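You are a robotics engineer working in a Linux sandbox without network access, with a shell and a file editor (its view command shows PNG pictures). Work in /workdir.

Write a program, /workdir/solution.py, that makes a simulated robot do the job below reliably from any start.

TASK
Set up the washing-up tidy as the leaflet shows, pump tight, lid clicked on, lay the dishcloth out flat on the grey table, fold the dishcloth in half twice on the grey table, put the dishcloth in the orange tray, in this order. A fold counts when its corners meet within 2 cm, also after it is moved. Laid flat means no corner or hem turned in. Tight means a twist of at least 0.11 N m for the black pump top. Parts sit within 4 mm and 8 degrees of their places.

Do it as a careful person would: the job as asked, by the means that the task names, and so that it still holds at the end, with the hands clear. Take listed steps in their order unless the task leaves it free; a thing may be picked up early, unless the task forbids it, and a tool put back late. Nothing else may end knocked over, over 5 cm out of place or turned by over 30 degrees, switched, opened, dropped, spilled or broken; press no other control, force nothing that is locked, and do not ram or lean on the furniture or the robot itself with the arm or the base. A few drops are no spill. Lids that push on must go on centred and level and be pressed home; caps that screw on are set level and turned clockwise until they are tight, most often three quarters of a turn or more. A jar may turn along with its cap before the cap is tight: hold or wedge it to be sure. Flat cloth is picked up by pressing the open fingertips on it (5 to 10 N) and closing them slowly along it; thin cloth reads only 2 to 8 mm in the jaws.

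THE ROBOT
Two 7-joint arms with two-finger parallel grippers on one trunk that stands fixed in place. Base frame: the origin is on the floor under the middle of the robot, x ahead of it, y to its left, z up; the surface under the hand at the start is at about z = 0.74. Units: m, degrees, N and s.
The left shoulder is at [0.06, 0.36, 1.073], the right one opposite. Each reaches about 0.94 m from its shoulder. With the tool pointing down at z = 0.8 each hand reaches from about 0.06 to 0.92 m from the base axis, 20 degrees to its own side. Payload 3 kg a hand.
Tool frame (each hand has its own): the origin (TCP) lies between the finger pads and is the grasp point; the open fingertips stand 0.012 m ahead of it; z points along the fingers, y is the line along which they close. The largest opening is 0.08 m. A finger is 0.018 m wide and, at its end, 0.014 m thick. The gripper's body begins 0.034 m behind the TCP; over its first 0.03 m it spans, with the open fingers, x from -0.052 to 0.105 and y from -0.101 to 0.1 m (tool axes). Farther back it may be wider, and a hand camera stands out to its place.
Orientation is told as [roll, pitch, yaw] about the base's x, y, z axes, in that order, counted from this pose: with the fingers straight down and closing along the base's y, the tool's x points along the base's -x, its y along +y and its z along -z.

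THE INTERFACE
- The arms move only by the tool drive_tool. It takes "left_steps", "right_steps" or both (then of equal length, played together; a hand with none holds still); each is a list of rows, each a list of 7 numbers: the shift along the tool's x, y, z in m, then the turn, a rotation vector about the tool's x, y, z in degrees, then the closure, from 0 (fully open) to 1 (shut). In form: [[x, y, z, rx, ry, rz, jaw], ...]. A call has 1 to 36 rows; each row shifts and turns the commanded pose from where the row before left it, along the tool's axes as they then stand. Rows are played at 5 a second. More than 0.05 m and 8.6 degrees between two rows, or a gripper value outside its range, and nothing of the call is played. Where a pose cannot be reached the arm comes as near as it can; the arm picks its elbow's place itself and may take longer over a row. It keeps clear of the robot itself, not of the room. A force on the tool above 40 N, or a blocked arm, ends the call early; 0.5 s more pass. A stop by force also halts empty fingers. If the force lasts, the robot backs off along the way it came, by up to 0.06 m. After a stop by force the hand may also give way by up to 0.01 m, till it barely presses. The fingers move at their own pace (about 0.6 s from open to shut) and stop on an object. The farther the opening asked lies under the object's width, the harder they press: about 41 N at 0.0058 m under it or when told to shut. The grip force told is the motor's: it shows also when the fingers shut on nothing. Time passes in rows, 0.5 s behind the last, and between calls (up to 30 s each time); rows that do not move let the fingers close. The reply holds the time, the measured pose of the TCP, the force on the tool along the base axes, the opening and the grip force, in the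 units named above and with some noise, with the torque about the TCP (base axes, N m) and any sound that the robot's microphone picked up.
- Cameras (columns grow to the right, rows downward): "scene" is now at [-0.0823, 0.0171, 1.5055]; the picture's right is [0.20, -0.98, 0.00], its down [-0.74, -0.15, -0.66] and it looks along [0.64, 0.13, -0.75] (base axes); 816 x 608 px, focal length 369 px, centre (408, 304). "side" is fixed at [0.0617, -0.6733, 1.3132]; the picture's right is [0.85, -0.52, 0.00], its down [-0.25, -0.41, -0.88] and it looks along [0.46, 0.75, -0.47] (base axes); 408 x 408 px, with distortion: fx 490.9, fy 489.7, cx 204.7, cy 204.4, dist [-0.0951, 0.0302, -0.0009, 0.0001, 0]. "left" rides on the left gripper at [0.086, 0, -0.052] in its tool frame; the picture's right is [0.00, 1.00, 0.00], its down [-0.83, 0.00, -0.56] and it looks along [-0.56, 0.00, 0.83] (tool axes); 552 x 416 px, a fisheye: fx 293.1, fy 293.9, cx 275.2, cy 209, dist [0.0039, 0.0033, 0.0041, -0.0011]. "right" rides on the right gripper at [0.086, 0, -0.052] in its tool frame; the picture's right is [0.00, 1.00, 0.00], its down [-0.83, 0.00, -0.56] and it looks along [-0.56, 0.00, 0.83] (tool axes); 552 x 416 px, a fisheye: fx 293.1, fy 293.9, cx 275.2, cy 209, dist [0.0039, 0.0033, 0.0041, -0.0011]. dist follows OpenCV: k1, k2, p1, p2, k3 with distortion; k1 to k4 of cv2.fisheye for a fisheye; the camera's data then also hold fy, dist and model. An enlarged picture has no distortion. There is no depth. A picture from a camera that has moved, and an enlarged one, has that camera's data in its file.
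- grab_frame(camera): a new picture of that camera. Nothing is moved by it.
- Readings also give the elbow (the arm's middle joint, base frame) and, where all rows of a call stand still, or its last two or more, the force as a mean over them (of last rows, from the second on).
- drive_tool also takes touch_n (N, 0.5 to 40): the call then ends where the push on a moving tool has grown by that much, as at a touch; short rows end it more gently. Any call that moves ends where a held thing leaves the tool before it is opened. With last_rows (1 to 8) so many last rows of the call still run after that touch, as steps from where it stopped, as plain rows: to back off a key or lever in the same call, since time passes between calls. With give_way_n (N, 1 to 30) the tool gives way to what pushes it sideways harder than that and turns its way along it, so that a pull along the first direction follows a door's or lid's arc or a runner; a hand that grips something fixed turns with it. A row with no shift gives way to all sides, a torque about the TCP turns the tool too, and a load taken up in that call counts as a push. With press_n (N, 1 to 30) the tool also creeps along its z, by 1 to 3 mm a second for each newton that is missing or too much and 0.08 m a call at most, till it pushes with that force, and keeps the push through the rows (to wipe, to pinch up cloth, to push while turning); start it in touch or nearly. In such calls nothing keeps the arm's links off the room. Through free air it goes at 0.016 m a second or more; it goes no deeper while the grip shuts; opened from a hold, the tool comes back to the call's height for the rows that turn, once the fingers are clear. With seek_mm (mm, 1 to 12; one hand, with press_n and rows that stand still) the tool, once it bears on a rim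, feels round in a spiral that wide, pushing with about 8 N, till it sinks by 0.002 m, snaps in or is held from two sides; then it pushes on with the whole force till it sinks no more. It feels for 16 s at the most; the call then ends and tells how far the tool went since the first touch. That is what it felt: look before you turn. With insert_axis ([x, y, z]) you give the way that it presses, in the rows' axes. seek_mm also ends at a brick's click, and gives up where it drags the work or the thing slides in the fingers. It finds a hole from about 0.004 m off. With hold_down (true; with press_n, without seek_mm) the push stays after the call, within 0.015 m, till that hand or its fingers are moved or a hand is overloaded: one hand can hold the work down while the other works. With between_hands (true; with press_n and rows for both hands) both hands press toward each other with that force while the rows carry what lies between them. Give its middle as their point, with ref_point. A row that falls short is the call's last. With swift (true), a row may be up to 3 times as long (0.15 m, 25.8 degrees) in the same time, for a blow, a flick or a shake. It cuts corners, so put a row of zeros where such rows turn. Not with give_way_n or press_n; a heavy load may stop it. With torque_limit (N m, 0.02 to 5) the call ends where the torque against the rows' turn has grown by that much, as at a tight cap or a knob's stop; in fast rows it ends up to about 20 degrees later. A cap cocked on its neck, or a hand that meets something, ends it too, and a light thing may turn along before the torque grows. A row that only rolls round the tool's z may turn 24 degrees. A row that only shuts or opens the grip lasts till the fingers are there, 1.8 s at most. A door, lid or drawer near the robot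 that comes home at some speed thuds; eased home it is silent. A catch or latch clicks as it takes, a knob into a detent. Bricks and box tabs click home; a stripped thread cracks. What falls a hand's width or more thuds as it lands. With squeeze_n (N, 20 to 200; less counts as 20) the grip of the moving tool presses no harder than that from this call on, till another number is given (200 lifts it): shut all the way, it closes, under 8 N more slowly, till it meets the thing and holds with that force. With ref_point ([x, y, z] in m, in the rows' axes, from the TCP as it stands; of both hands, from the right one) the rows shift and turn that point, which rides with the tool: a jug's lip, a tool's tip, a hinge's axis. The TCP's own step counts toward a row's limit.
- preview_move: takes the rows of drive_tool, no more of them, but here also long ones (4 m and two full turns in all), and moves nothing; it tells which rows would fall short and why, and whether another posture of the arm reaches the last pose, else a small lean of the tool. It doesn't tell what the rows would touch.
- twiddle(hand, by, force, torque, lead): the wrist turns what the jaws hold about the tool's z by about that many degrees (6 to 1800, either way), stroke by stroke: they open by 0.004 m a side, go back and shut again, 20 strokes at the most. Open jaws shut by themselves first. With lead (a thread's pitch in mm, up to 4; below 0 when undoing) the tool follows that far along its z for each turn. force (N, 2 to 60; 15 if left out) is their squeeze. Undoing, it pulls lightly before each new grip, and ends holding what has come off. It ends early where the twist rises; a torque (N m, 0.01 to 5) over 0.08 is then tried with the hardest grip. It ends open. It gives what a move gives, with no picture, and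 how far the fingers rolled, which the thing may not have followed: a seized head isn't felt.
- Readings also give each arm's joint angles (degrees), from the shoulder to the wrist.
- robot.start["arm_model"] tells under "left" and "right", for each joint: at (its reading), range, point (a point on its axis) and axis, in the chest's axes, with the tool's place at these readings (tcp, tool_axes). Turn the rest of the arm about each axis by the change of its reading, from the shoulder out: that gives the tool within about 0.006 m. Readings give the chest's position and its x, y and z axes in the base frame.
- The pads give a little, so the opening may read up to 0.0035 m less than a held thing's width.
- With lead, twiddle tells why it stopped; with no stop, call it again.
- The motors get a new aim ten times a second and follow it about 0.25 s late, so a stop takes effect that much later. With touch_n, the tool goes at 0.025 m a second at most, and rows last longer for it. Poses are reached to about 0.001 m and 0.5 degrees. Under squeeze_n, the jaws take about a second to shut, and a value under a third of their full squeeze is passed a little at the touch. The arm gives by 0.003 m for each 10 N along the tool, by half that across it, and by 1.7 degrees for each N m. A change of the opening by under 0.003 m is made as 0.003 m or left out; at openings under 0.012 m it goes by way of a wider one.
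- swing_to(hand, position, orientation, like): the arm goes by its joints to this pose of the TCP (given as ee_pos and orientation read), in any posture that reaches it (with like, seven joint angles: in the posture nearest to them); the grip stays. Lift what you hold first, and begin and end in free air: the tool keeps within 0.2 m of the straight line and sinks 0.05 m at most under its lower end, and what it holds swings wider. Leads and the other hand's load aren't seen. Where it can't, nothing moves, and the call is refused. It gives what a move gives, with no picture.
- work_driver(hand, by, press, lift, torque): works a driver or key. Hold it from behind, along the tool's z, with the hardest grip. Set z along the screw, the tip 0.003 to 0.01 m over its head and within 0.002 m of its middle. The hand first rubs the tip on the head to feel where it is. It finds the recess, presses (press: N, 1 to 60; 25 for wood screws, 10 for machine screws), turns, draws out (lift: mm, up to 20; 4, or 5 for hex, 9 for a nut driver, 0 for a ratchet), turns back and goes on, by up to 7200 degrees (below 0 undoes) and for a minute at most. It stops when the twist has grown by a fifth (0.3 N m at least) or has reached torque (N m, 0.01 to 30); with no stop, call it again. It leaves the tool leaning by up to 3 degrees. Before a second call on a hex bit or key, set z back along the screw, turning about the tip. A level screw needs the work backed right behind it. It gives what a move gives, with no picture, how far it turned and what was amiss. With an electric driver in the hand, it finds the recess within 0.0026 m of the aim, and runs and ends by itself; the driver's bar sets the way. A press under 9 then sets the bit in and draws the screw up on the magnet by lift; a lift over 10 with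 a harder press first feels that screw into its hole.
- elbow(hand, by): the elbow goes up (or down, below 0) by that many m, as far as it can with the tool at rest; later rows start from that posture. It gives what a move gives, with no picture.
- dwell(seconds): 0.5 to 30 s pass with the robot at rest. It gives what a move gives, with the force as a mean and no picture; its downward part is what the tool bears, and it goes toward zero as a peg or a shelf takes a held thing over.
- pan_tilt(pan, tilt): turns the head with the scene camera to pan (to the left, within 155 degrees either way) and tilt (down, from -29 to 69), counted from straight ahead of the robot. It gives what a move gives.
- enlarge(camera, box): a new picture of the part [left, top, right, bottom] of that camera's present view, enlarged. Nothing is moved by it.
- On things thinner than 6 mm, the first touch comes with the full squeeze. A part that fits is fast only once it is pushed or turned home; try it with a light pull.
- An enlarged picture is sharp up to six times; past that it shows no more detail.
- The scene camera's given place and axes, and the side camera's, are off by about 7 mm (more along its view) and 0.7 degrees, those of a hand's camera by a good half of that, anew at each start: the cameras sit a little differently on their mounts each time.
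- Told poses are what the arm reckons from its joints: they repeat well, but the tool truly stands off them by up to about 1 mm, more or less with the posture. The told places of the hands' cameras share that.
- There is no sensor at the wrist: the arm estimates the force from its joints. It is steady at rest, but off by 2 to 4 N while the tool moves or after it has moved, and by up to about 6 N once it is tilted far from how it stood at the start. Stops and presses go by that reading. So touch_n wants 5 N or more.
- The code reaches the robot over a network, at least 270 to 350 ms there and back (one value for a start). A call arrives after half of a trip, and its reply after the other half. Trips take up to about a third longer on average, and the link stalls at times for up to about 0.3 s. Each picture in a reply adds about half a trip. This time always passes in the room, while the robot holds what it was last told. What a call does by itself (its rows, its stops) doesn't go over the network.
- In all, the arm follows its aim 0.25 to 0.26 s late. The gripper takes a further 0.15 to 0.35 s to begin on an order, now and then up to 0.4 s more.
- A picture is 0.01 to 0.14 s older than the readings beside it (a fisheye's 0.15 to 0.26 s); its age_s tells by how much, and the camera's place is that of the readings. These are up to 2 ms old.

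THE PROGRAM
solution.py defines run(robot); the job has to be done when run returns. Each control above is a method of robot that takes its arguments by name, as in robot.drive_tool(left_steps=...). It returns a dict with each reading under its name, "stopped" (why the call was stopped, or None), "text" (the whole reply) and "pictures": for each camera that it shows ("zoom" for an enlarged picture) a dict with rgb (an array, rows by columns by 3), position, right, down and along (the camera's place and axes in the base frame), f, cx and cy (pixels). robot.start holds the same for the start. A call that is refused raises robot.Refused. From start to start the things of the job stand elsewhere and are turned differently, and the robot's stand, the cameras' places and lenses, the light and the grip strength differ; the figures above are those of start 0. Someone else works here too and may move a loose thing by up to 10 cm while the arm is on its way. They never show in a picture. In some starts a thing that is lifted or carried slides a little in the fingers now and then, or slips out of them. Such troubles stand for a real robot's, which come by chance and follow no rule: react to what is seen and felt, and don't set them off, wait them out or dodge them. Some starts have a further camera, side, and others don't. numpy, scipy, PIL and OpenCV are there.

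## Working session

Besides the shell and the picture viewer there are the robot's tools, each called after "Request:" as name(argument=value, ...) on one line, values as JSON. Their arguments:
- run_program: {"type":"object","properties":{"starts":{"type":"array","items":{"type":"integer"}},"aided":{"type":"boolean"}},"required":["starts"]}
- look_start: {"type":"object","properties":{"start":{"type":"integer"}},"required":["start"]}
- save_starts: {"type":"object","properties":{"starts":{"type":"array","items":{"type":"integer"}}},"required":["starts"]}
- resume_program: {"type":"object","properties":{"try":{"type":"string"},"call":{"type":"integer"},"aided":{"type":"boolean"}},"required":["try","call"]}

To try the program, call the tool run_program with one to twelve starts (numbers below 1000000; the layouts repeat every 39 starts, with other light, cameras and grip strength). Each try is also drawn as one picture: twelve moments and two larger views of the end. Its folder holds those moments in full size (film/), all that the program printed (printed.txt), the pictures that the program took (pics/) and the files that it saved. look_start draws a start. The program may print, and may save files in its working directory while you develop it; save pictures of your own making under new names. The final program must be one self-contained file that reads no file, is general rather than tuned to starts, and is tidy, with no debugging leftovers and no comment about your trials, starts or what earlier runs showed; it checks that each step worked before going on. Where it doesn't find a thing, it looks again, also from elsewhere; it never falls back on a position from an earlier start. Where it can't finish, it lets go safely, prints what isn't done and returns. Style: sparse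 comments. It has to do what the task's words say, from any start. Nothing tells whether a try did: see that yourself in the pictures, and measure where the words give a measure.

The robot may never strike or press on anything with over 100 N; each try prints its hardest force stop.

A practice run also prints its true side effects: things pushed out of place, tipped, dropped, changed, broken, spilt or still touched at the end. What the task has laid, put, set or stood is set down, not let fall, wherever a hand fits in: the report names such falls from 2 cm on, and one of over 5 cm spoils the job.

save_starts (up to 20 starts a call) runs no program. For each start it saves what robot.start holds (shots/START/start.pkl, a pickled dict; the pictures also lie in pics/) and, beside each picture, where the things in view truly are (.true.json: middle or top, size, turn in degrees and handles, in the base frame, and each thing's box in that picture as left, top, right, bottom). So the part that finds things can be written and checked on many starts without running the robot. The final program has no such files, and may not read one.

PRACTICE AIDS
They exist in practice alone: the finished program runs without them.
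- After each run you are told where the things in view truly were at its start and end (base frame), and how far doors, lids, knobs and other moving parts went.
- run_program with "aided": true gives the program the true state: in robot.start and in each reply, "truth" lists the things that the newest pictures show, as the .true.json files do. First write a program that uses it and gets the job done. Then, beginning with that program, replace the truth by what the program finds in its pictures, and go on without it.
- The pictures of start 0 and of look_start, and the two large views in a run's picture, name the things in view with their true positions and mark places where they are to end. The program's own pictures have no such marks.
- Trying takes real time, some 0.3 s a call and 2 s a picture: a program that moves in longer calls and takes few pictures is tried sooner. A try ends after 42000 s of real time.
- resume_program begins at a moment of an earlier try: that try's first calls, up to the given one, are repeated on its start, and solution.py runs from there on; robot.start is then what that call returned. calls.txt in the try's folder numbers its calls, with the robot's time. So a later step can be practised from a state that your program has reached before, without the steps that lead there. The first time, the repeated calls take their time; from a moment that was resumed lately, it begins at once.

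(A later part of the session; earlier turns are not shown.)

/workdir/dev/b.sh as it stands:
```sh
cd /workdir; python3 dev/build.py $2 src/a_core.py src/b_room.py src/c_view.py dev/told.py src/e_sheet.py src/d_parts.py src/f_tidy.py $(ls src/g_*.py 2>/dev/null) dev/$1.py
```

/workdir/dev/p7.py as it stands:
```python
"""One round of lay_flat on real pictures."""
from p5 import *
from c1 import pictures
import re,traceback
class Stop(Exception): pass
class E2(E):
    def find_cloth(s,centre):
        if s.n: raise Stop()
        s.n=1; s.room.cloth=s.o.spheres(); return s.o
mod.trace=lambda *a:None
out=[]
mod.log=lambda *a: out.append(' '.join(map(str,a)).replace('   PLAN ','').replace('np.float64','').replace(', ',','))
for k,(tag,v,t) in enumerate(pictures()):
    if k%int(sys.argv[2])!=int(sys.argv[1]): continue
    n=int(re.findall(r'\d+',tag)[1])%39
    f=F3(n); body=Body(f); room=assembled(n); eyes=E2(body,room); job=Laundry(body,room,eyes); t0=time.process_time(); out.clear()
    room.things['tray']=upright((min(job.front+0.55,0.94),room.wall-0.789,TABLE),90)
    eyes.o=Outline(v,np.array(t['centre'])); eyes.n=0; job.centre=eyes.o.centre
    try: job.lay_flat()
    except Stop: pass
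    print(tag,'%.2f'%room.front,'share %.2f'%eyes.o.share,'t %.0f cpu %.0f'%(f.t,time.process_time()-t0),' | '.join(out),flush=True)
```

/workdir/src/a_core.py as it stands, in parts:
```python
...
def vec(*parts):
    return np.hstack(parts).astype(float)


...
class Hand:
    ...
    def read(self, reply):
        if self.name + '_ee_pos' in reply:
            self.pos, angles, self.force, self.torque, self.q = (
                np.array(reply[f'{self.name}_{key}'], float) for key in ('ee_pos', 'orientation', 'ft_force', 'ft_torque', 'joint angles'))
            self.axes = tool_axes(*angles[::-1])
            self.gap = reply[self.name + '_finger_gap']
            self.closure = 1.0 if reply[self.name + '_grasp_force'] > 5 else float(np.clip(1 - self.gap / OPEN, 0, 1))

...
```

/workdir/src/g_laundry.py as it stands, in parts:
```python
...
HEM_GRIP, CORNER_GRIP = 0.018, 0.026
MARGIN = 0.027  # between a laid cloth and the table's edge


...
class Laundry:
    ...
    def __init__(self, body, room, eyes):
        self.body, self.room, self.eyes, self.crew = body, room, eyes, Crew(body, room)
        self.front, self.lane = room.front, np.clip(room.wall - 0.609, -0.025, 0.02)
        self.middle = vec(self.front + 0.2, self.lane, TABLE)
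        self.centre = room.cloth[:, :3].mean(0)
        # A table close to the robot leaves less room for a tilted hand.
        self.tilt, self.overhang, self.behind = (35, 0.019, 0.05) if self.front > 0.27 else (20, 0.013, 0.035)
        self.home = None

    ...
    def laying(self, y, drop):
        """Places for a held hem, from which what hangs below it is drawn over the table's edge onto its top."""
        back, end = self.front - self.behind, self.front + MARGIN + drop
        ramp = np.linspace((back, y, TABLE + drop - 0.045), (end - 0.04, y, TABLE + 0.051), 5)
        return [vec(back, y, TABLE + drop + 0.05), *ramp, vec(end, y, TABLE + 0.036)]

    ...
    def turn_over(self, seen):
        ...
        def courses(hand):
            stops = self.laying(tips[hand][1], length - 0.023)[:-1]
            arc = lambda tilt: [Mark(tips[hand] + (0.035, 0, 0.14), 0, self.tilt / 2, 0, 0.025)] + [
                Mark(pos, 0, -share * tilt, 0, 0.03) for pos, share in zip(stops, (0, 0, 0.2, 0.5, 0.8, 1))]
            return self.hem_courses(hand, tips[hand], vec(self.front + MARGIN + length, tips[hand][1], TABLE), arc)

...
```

```bash
cd /workdir; python3 - <<'E'
def sub(path,a,b,n=1):
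    s=open(path).read(); assert s.count(a)>=1,(path,a); open(path,'w').write(s.replace(a,b,n))
G='src/g_laundry.py'
sub(G,"MARGIN = 0.027  # between a laid cloth and the table's edge\n","")
sub(G,"self.front + MARGIN + drop","self.near + drop")
sub(G,"vec(self.front + MARGIN + length,","vec(self.near + length,")
sub(G,"""        self.front, self.lane = room.front, np.clip(room.wall - 0.609, -0.025, 0.02)
""","""        self.front, self.near = room.front, min(room.front + 0.027, 0.46)
        self.lane = np.clip(room.wall - 0.609, -0.025, 0.02 if self.front > 0.27 else 0.005)
""")
E
sh dev/b.sh r_cloth mod; cd dev; sed -n 1,25p c1.py; (MOVE=1 timeout 250 python3 p5.py 14 > /tmp/o1 2>&1; timeout 250 python3 p5.py 12 >> /tmp/o1 2>&1 ; timeout 400 python3 p7.py 1 4 > /tmp/o3 2>&1 ) & timeout 550 python3 p7.py 0 4 > /tmp/o2 2>&1; wait; cat /tmp/o1 | cut -c1-300; cat /tmp/o2 /tmp/o3 | sed -E 's/\([^|]*\) apart/ap/g; s/SLIDE[^|]*\|/SLIDE/; s/cpu [0-9]+//' | cut -c1-170
```

```text
"""Features of cloth outlines with truth."""
import sys,pickle,json,glob,time; sys.path.insert(0,'/workdir/dev')
import numpy as np, cv2, mod
from mod import *
from surveys import surveys
def hem_fit(o):
    along=np.r_[0,np.cumsum(norm(np.diff(ndimage.gaussian_filter1d(o.edge,4,axis=0,mode='wrap'),axis=0)))]
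    s=np.arange(0,along[-1],0.001)
    line=np.stack([np.interp(s,along,c) for c in ndimage.gaussian_filter1d(o.edge,4,axis=0,mode='wrap').T],-1)
    inward=np.cross(UP,unit(ndimage.gaussian_filter1d(line,9,axis=0,order=1,mode='wrap')))
    inward*=np.sign(((o.centre-line)*inward).sum())
    G=o.at(np.pad(line[:,None]+np.arange(-11,44)[:,None]*0.001*inward[:,None],((20,19),(0,0),(0,0)),mode='wrap'))
    best=np.full(len(s),9.0)
    for n in range(4):
        for ph in np.arange(0,0.034,0.002):
            pts=CORNERS[n]+(0.1+ph+np.arange(40)*0.001)[:,None,None]*heading(90*n)[:2]+np.arange(-6,38)[:,None]*0.001*heading(90*n+90)[:2]
            best=np.minimum(best,np.sqrt(np.maximum(cv2.matchTemplate(G,plaid(pts),cv2.TM_SQDIFF).min(1),0)/(40*44)))
    return line,best
def pictures():
    for tag,p,t in surveys('01[3456]_*'):
        d=json.load(open(p[:-3]+'json'))
        if d['along'][2]>-0.9 or t['lies_open']>0.97: continue
        d['rgb']=cv2.imread(p)[...,::-1]
        v=View(d); c=v.project(at_height(np.array(t['centre']),TABLE))
        if norm(c/np.array(d['rgb'].shape[1::-1])-.5)>.3: continue
14 0.24 0.65 0.33 t 302 cpu 13 T | both 12.5 (-90,(9,-2),0) (90,(-9,2),12) apart 0.030 | M | F | both 8.9 (-90,(0,-11),25) (90,(-9,2),25) apart 0.025 | F | both 8.9 (-90,(0,-11),25) (90,(0,11),0) apart 0.016 | S
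14 0.24 0.65 0.275 t 131 cpu 4 T | both 12.3 (-90,(17,6),25) (90,(-17,-17),12) apart 0.029 | M | !!! end
12 0.44 0.55 0.33 t 276 cpu 10 T | both 15.0 (-90,(0,-11),0) (-90,(25,36),0) apart 0.092 | M | F | both 4.9 (-90,(0,-11),12) (90,(-9,2),12) apart 0.076 | F | both 3.4 (-90,(-9,-9),25) (90,(0,11),25) apart 0.026 | S
12 0.44 0.55 0.275 t 131 cpu 4 T | both 5.1 (-90,(9,-2),12) (90,(-9,2),12) apart 0.071 | M | !!! end
13_0/019 0.39 share 0.30 t 15  TUG 0.08 0.25 | SLIDE right 0.3 -120
13_0/108 0.39 share 0.96 t 0  SMOOTH | TROUBLE neither hand can do that
13_11/021 0.29 share 0.28 t 15  TUG 0.09 0.30 | SLIDE right 0.2 -90
13_12/090 0.44 share 0.30 t 15  TUG 0.20 0.23 | SLIDE right 0.2 -90
13_14/044 0.39 share 0.86 t 16  TURN OVER [0.071 0.242] 0.33 |    offer off [ 97.4 139.6] y -46 true - seen [[-469.0,-61.0,-740.0],[-512.0,203.0,-740.0]] | SLIDE right 0.
13_16/017 0.39 share 0.32 t 15  TUG 0.08 0.24 | SLIDE right 0.2 -60
13_19/045 0.39 share 0.80 t 36  both 2.7 ap 0.048 | SPREAD score 1.0 away ['0.08','0.29'] nip 0 |    HELD [0.004,0.004] |    SPAN 0.326 0.004 0.004
13_19/132 0.39 share 0.18 t 15  TUG 0.33 0.31 | SLIDE right 0.5 -180
13_9/018 0.39 share 0.30 t 37  both 4.6 ap 0.040 | SPREAD score 0.6 away ['0.11','0.19'] nip 0 |    HELD [0.004,0.004] |    SPAN 0.326 0.004 0.004
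13_9/113 0.39 share 0.74 t 16  both 49.3 ap -0.062 | both 45.3 ap -0.066 | SLIDE right 0.3 -90
14_0/046 0.39 share 0.32 t 15  TUG 0.15 0.21 | SLIDE right 0.3 -120
14_10/043 0.29 share 0.40 t 36  both 6.3 ap 0.026 | SPREAD score 0.2 away ['0.16','0.13'] nip 0 |    HELD [0.004,0.004] |    SPAN 0.326 0.004 0.004
14_11/094 0.29 share 0.49 t 36  both 4.2 ap 0.032 | SPREAD score 3.5 away ['0.10','0.15'] nip 0 |    HELD [0.004,0.004] |    SPAN 0.326 0.004 0.004
14_12/031 0.44 share 0.22 t 15  TUG 0.22 0.22 | SLIDE left 3.8 -60
14_14/017 0.39 share 0.31 t 15  TUG 0.08 0.23 | SLIDE right 0.2 -90
14_15/015 0.29 share 0.40 t 38  both 6.8 ap 0.024 | SPREAD score 2.5 away ['0.07','0.08'] nip 0 |    HELD [0.004,0.004] |    SPAN 0.326 0.004 0.004
14_15/101 0.29 share 0.27 t 15  TUG 0.07 0.23 | SLIDE right 0.3 -120
14_16/101 0.39 share 0.27 t 15  TUG 0.29 0.15 | SLIDE right 0.2 -60
14_17/046 0.29 share 0.33 t 15  TUG 0.18 0.29 | SLIDE right 0.2 -60
14_19/033 0.39 share 0.38 t 37  TUG 0.10 0.30 | SLIDE both 12.6 ap 0.016 | SPREAD score -0.8 away ['0.10','0.30'] nip 0 |    HELD [0.004,0.004] |    SPAN 0.326 0.004 0.00
14_4/015 0.39 share 0.38 t 17  SLIDE left 0.4 -90
14_7/090 0.34 share 0.85 t 16  TURN OVER [0.029 0.244] 0.33 |    offer off [ 71.  202.2] y -127 true - seen [[-393.0,8.0,-740.0],[-524.0,266.0,-740.0]] | SLIDE right 0.2 
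14_7/183 0.34 share 0.32 t 15  TUG 0.14 0.25 | SLIDE right 0.2 -90
14_9/076 0.39 share 0.95 t 15  TURN OVER [0.025 0.247] 0.33 |    offer off [55.1 46.4] y -37 true - seen [[-427.0,-78.0,-740.0],[-418.0,202.0,-740.0]] | SLIDE right 0.3 -
14_9/143 0.39 share 0.25 t 15  TUG 0.26 0.33 | SLIDE right 0.3 -60
15_0/103 0.39 share 0.78 t 35  both 3.8 ap 0.023 | SPREAD score 1.6 away ['0.14','0.22'] nip 0 |    HELD [0.004,0.004] |    SPAN 0.326 0.004 0.004
15_0/193 0.39 share 0.28 t 15  TUG 0.11 0.25 | SLIDE right 0.3 -120
15_10/108 0.29 share 0.50 t 39  both 7.1 ap 0.012 | SPREAD score 2.0 away ['0.07','0.11'] nip 0 |    HELD [0.004,0.004] |    SPAN 0.326 0.004 0.004
15_11/048 0.29 share 0.55 t 37  both 3.6 ap 0.021 | SPREAD score 1.6 away ['0.15','0.19'] nip 0 |    HELD [0.004,0.004] |    SPAN 0.326 0.004 0.004
15_11/171 0.29 share 0.22 t 18  both 51.5 ap -0.051 | SLIDE right 0.4 -60
15_12/102 0.44 share 0.96 t 35  SMOOTH | right 0.3 -120 | left 0.3 -90
15_12/192 0.44 share 0.25 t 15  TUG 0.21 0.14 | SLIDE right 0.2 -120
15_13/106 0.34 share 0.33 t 15  TUG 0.09 0.37 | SLIDE left 0.4 -90
15_14/095 0.39 share 0.51 t 38  both 7.9 ap 0.017 | SPREAD score 3.2 away ['0.09','0.07'] nip 0 |    HELD [0.004,0.004] |    SPAN 0.326 0.004 0.004
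15_15/044 0.29 share 0.93 t 16  TURN OVER [0.029 0.251] 0.33 |    offer off [ 73.4 140. ] y -100 true - seen [[-345.0,-9.0,-740.0],[-412.0,259.0,-740.0]] | SLIDE right 0.
15_15/144 0.29 share 0.48 t 39  both 6.3 ap 0.019 | SPREAD score 2.9 away ['0.10','0.13'] nip 0 |    HELD [0.004,0.004] |    SPAN 0.326 0.004 0.004
15_16/044 0.39 share 0.93 t 16  TURN OVER [0.025 0.237] 0.33 |    offer off [ 93.5 127.3] y -35 true - seen [[-466.0,-85.0,-740.0],[-499.0,175.0,-740.0]] | SLIDE right 0.
15_16/174 0.39 share 0.25 t 15  TUG 0.19 0.28 | SLIDE right 0.2 -90
15_19/108 0.39 share 0.96 t 35  SMOOTH | right 0.3 -150 | left 0.3 -60
15_19/197 0.39 share 0.24 t 15  TUG 0.27 0.24 | SLIDE right 0.5 -180
15_7/079 0.34 share 1.00 t 36  SMOOTH | right 0.4 -120 | left 0.4 -90
15_9/016 0.39 share 0.30 t 37  both 4.6 ap 0.040 | SPREAD score 0.7 away ['0.11','0.19'] nip 0 |    HELD [0.004,0.004] |    SPAN 0.326 0.004 0.004
15_9/133 0.39 share 1.01 t 31  SMOOTH | right 0.7 -150 | right 0.2 -120
16_0/019 0.39 share 0.31 t 15  TUG 0.08 0.25 | SLIDE right 0.3 -120
16_0/101 0.39 share 0.54 t 35  both 3.0 ap 0.027 | SPREAD score -0.1 toward ['0.25','0.22'] nip 0 |    HELD [0.004,0.004] |    SPAN 0.326 0.004 0.004
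16_1/034 0.29 share 0.30 t 15  TUG 0.08 0.25 | SLIDE right 0.2 -90
16_1/113 0.29 share 0.40 t 15  SLIDE left 0.4 -120
16_1/245 0.29 share 0.30 t 15  TUG 0.18 0.22 | SLIDE left 0.3 -180
16_10/048 0.29 share 0.39 t 15  TUG 0.34 0.20 | SLIDE left 0.6 0
16_10/200 0.29 share 0.48 t 35  both 5.2 ap 0.028 | SPREAD score 3.3 toward ['0.09','0.14'] nip 0 |    HELD [0.004,0.004] |    SPAN 0.326 0.004 0.004
16_11/022 0.29 share 0.27 t 15  TUG 0.09 0.31 | SLIDE right 0.2 -90
16_11/086 0.29 share 0.36 t 15  TUG 0.17 0.30 | SLIDE right 0.2 -120
16_11/161 0.29 share 0.68 t 37  both 9.7 ap 0.007 | SPREAD score 1.0 away ['0.12','0.34'] nip 0 |    HELD [0.004,0.004] |    SPAN 0.326 0.004 0.004
16_14/045 0.39 share 0.39 t 37  both 4.3 ap 0.020 | SPREAD score 1.8 away ['0.08','0.15'] nip 0 |    HELD [0.004,0.004] |    SPAN 0.326 0.004 0.004
16_14/235 0.39 share 0.26 t 18  TUG 0.29 0.28 | SLIDE both 90.3 ap -0.067 | SLIDE [ 0.562 -0.203] [ 0.611 -0.024] -90 | right 0.3 -60
16_15/044 0.29 share 0.44 t 16  both 49.5 ap 0.015 | SLIDE right 0.3 -120
16_15/225 0.29 share 0.49 t 35  both 2.9 ap 0.027 | SPREAD score 1.9 away ['0.10','0.17'] nip 0 |    HELD [0.004,0.004] |    SPAN 0.326 0.004 0.004
16_16/019 0.39 share 0.32 t 15  TUG 0.09 0.26 | SLIDE right 0.2 -60
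16_16/086 0.39 share 0.89 t 15  TURN OVER [0.027 0.23 ] 0.275 |    offer off [34.1 48. ] y -43 true - seen [[-406.0,-102.0,-740.0],[-420.0,207.0,-740.0]] | SLIDE right 0.
16_16/225 0.39 share 0.30 t 16  TUG 0.34 0.20 | SLIDE both 94.7 ap -0.082 | SLIDE [ 0.576 -0.131] [ 0.611 -0.022] 90 | right 0.2 -90
16_2/044 0.29 share 0.46 t 37  both 4.7 ap 0.045 | SPREAD score 2.6 away ['0.08','0.10'] nip 0 |    HELD [0.004,0.004] |    SPAN 0.326 0.004 0.004
16_2/130 0.29 share 0.67 t 36  both 2.9 ap 0.027 | SPREAD score 0.4 away ['0.23','0.20'] nip 0 |    HELD [0.004,0.004] |    SPAN 0.326 0.004 0.004
16_3/048 0.29 share 0.33 t 37  both 3.3 ap 0.023 | SPREAD score 1.0 away ['0.15','0.11'] nip 0 |    HELD [0.004,0.004] |    SPAN 0.326 0.004 0.004
16_7/022 0.34 share 0.28 t 37  TUG 0.28 0.26 | SLIDE both 4.1 ap 0.019 | SPREAD score -1.2 away ['0.28','0.26'] nip 0 |    HELD [0.004,0.004] |    SPAN 0.326 0.004 0.004
16_7/078 0.34 share 0.42 t 15  TUG 0.17 0.21 | SLIDE right 1.1 -180
16_7/185 0.34 share 1.02 t 36  SMOOTH | right 0.7 -90 | left 0.4 -90
16_7/265 0.34 share 0.36 t 15  SLIDE right 0.3 -90
16_8/022 0.24 share 0.29 t 15  TUG 0.10 0.22 | SLIDE right 0.2 -90
16_8/096 0.24 share 0.72 t 34  both 6.9 ap 0.022 | SPREAD score 3.5 away ['0.08','0.10'] nip 0 |    HELD [0.004,0.004] |    SPAN 0.326 0.004 0.004
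16_9/045 0.39 share 0.38 t 15  TUG 0.07 0.24 | SLIDE right 0.3 -60
16_9/152 0.39 share 0.99 t 36  SMOOTH | right 0.3 -90 | left 0.3 -120
16_9/303 0.39 share 0.36 t 36  both 8.2 ap 0.034 | SPREAD score -0.8 toward ['0.30','0.15'] nip 0 |    HELD [0.004,0.004] |    SPAN 0.326 0.004 0.004
13_0/043 0.39 share 0.24 t 15  TUG 0.30 0.20 | SLIDE right 2.1 -90
13_0/122 0.39 share 1.01 t 36  SMOOTH | right 0.4 -90 | left 0.3 -90
13_12/017 0.44 share 0.21 t 15  TUG 0.14 0.36 | SLIDE right 0.2 -90
13_12/107 0.44 share 0.31 t 15  TUG 0.21 0.25 | SLIDE right 0.2 -90
13_15/017 0.29 share 0.40 t 38  both 6.9 ap 0.024 | SPREAD score 2.5 away ['0.07','0.08'] nip 0 |    HELD [0.004,0.004] |    SPAN 0.326 0.004 0.004
13_16/042 0.39 share 0.96 t 36  SMOOTH | right 0.2 -90 | left 0.6 -90
13_19/067 0.39 share 0.24 t 15  TUG 0.32 0.26 | SLIDE right 0.2 -120
13_4/017 0.39 share 0.38 t 17  SLIDE left 0.6 -90
13_9/043 0.39 share 0.82 t 15  TURN OVER [0.025 0.245] 0.33 |    offer off [46.7 61.5] y -45 true - seen [[-419.0,-65.0,-740.0],[-433.0,205.0,-740.0]] | SLIDE right 0.3 -
13_9/134 0.39 share 0.79 t 37  both 45.4 ap -0.029 | both 6.4 ap 0.020 | SPREAD score 1.0 toward ['0.08','0.31'] nip 0 |    HELD [0.004,0.004] |    SPAN 0.326 0.004 0.004
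14_0/061 0.39 share 0.32 t 15  TUG 0.20 0.22 | SLIDE right 0.3 -120
14_10/072 0.29 share 0.93 t 15  TURN OVER [0.033 0.299] 0.275 |    offer off [38.3 45.4] y 3 true - seen [[-310.0,-156.0,-740.0],[-317.0,170.0,-740.0]] | SLIDE right 0.3 
14_11/113 0.29 share 0.31 t 37  both 4.2 ap 0.025 | SPREAD score -0.3 toward ['0.12','0.19'] nip 0 |    HELD [0.004,0.004] |    SPAN 0.326 0.004 0.004
14_12/045 0.44 share 0.23 t 36  TUG 0.24 0.22 | SLIDE both 5.1 ap 0.012 | SPREAD score -1.2 away ['0.24','0.22'] nip 0 |    HELD [0.004,0.004] |    SPAN 0.326 0.004 0.004
14_14/068 0.39 share 0.51 t 36  both 4.4 ap 0.031 | SPREAD score 2.9 away ['0.11','0.12'] nip 0 |    HELD [0.004,0.004] |    SPAN 0.326 0.004 0.004
14_15/045 0.29 share 0.99 t 32  SMOOTH | right 1.1 -90 | right 0.3 -90
14_15/117 0.29 share 0.22 t 15  TUG 0.26 0.27 | SLIDE right 0.3 -120
14_16/117 0.39 share 0.26 t 37  both 3.2 ap 0.018 | SPREAD score 1.5 toward ['0.11','0.11'] nip 0 |    HELD [0.004,0.004] |    SPAN 0.326 0.004 0.004
14_17/073 0.29 share 0.38 t 36  both 5.6 ap 0.007 | SPREAD score -1.3 toward ['0.22','0.19'] nip 0 |    HELD [0.004,0.004] |    SPAN 0.326 0.004 0.004
14_19/064 0.39 share 0.82 t 15  SLIDE right 0.2 -120
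14_7/018 0.34 share 0.28 t 15  TUG 0.27 0.30 | SLIDE right 0.2 -90
14_7/115 0.34 share 1.01 t 15  SLIDE right 0.3 -120
14_9/016 0.39 share 0.30 t 37  both 4.6 ap 0.040 | SPREAD score 0.7 away ['0.11','0.19'] nip 0 |    HELD [0.004,0.004] |    SPAN 0.326 0.004 0.004
14_9/090 0.39 share 0.95 t 33  SMOOTH | right 0.6 -180 | left 0.3 -120
15_0/016 0.39 share 0.30 t 15  TUG 0.08 0.25 | SLIDE right 0.3 -120
15_0/128 0.39 share 0.99 t 15  SLIDE right 0.2 -90
15_10/015 0.29 share 0.30 t 15  TUG 0.29 0.28 | SLIDE left 0.8 0
15_10/129 0.29 share 0.26 t 37  both 6.1 ap 0.015 | SPREAD score 1.7 toward ['0.17','0.09'] nip 0 |    HELD [0.004,0.004] |    SPAN 0.326 0.004 0.004
15_11/076 0.29 share 0.74 t 37  both 3.7 ap 0.021 | SPREAD score 1.5 away ['0.17','0.22'] nip 0 |    HELD [0.004,0.004] |    SPAN 0.326 0.004 0.004
15_12/015 0.44 share 0.21 t 15  TUG 0.14 0.36 | SLIDE right 0.2 -90
15_12/128 0.44 share 0.91 t 15  TURN OVER [0.033 0.298] 0.275 |    offer off [45.5 56.4] y -48 true - seen [[-468.0,-89.0,-740.0],[-478.0,235.0,-740.0]] | SLIDE right 0.2
15_13/015 0.34 share 0.21 t 15  TUG 0.24 0.34 | SLIDE right 0.3 -120
15_13/131 0.34 share 0.34 t 15  TUG 0.07 0.34 | SLIDE left 0.4 -90
15_14/116 0.39 share 0.28 t 36  both 3.0 ap 0.028 | SPREAD score 1.6 away ['0.10','0.12'] nip 0 |    HELD [0.004,0.004] |    SPAN 0.326 0.004 0.004
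15_15/073 0.29 share 0.81 t 15  TURN OVER [0.029 0.254] 0.33 |    offer off [36.5 54.6] y -34 true - seen [[-309.0,-80.0,-740.0],[-327.0,199.0,-740.0]] | SLIDE right 0.3 
15_15/163 0.29 share 0.27 t 15  TUG 0.22 0.16 | SLIDE left 0.3 -90
15_16/074 0.39 share 0.90 t 15  TURN OVER [0.029 0.244] 0.33 |    offer off [40.6 28.9] y -11 true - seen [[-413.0,-113.0,-740.0],[-401.0,156.0,-740.0]] | SLIDE right 0.2
15_19/018 0.39 share 0.30 t 15  TUG 0.25 0.37 | SLIDE right 0.2 -120
15_19/134 0.39 share 0.92 t 16  TURN OVER [0.028 0.247] 0.33 |    offer off [84.8 86.9] y -17 true - seen [[-457.0,-110.0,-740.0],[-459.0,164.0,-740.0]] | SLIDE right 0.2
15_4/016 0.39 share 0.43 t 16  SLIDE left 0.4 -90
15_7/126 0.34 share 0.53 t 38  both 6.7 ap 0.025 | SPREAD score 2.4 away ['0.11','0.11'] nip 0 |    HELD [0.004,0.004] |    SPAN 0.326 0.004 0.004
15_9/048 0.39 share 0.81 t 37  both 8.5 ap 0.008 | SPREAD score 0.9 away ['0.07','0.13'] nip 0 |    HELD [0.004,0.004] |    SPAN 0.326 0.004 0.004
15_9/153 0.39 share 0.55 t 15  TUG 0.21 0.25 | SLIDE left 0.3 -180
16_0/022 0.39 share 0.30 t 15  TUG 0.08 0.27 | SLIDE right 0.3 -120
16_0/123 0.39 share 0.28 t 15  SLIDE right 0.2 -60
16_1/048 0.29 share 0.41 t 37  both 4.4 ap 0.025 | SPREAD score 1.9 away ['0.09','0.14'] nip 0 |    HELD [0.004,0.004] |    SPAN 0.326 0.004 0.004
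16_1/141 0.29 share 0.80 t 16  TURN OVER [0.04  0.214] 0.33 |    offer off [50.5 65.6] y -52 true - seen [[-322.0,-45.0,-740.0],[-338.0,199.0,-740.0]] | SLIDE right 0.2 -
16_10/019 0.29 share 0.30 t 15  TUG 0.28 0.27 | SLIDE left 0.7 0
16_10/079 0.29 share 0.92 t 15  TURN OVER [0.046 0.298] 0.275 |    offer off [57.7 78.2] y -9 true - seen [[-330.0,-143.0,-740.0],[-350.0,180.0,-740.0]] | SLIDE right 0.3
16_10/214 0.29 share 0.48 t 35  both 5.0 ap 0.028 | SPREAD score 3.3 toward ['0.08','0.13'] nip 0 |    HELD [0.004,0.004] |    SPAN 0.326 0.004 0.004
16_11/034 0.29 share 0.28 t 15  TUG 0.09 0.30 | SLIDE right 0.2 -90
16_11/095 0.29 share 0.39 t 15  TUG 0.17 0.27 | SLIDE right 0.5 -180
16_14/019 0.39 share 0.29 t 15  TUG 0.07 0.24 | SLIDE right 0.2 -90
16_14/167 0.39 share 0.49 t 35  both 3.2 ap 0.026 | SPREAD score 1.9 away ['0.11','0.16'] nip 0 |    HELD [0.004,0.004] |    SPAN 0.326 0.004 0.004
16_15/019 0.29 share 0.34 t 15  TUG 0.07 0.31 | SLIDE right 0.3 -120
16_15/081 0.29 share 0.61 t 36  both 3.9 ap 0.015 | SPREAD score 2.2 away ['0.16','0.06'] nip 0 |    HELD [0.004,0.004] |    SPAN 0.326 0.004 0.004
16_15/249 0.29 share 0.26 t 15  TUG 0.25 0.10 | SLIDE left 0.3 -90
16_16/022 0.39 share 0.31 t 15  TUG 0.09 0.29 | SLIDE right 0.2 -60
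16_16/151 0.39 share 0.33 t 15  SLIDE right 0.2 -90
16_2/019 0.29 share 0.37 t 15  TUG 0.06 0.22 | SLIDE right 0.2 -90
16_2/080 0.29 share 0.69 t 36  both 3.0 ap 0.030 | SPREAD score 1.2 away ['0.08','0.19'] nip 0 |    HELD [0.004,0.004] |    SPAN 0.326 0.004 0.004
16_3/019 0.29 share 0.30 t 15  TUG 0.21 0.22 | SLIDE right 0.2 -90
16_3/196 0.29 share 0.31 t 37  both 6.6 ap 0.021 | SPREAD score -0.0 away ['0.18','0.32'] nip 0 |    HELD [0.004,0.004] |    SPAN 0.326 0.004 0.004
16_7/034 0.34 share 0.28 t 15  TUG 0.27 0.32 | SLIDE right 0.2 -90
16_7/095 0.34 share 0.38 t 15  TUG 0.27 0.29 | SLIDE right 0.9 -180
16_7/204 0.34 share 1.03 t 36  SMOOTH | right 0.7 -90 | left 0.4 -90
16_7/306 0.34 share 0.36 t 15  TUG 0.11 0.26 | SLIDE right 0.5 -150
16_8/034 0.24 share 0.29 t 15  TUG 0.08 0.24 | SLIDE right 0.2 -90
16_9/019 0.39 share 0.31 t 15  TUG 0.13 0.21 | SLIDE right 0.3 -60
16_9/056 0.39 share 0.44 t 15  TUG 0.07 0.29 | SLIDE right 0.5 -180
16_9/170 0.39 share 1.00 t 36  SMOOTH | right 0.3 -90 | left 0.3 -120
16_9/312 0.39 share 0.36 t 15  TUG 0.15 0.31 | SLIDE right 0.3 -90
```

```bash
cd /workdir; sh dev/b.sh r_cloth; python3 -c "import ast;ast.parse(open('solution.py').read())"
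```

```text
(no output)
```

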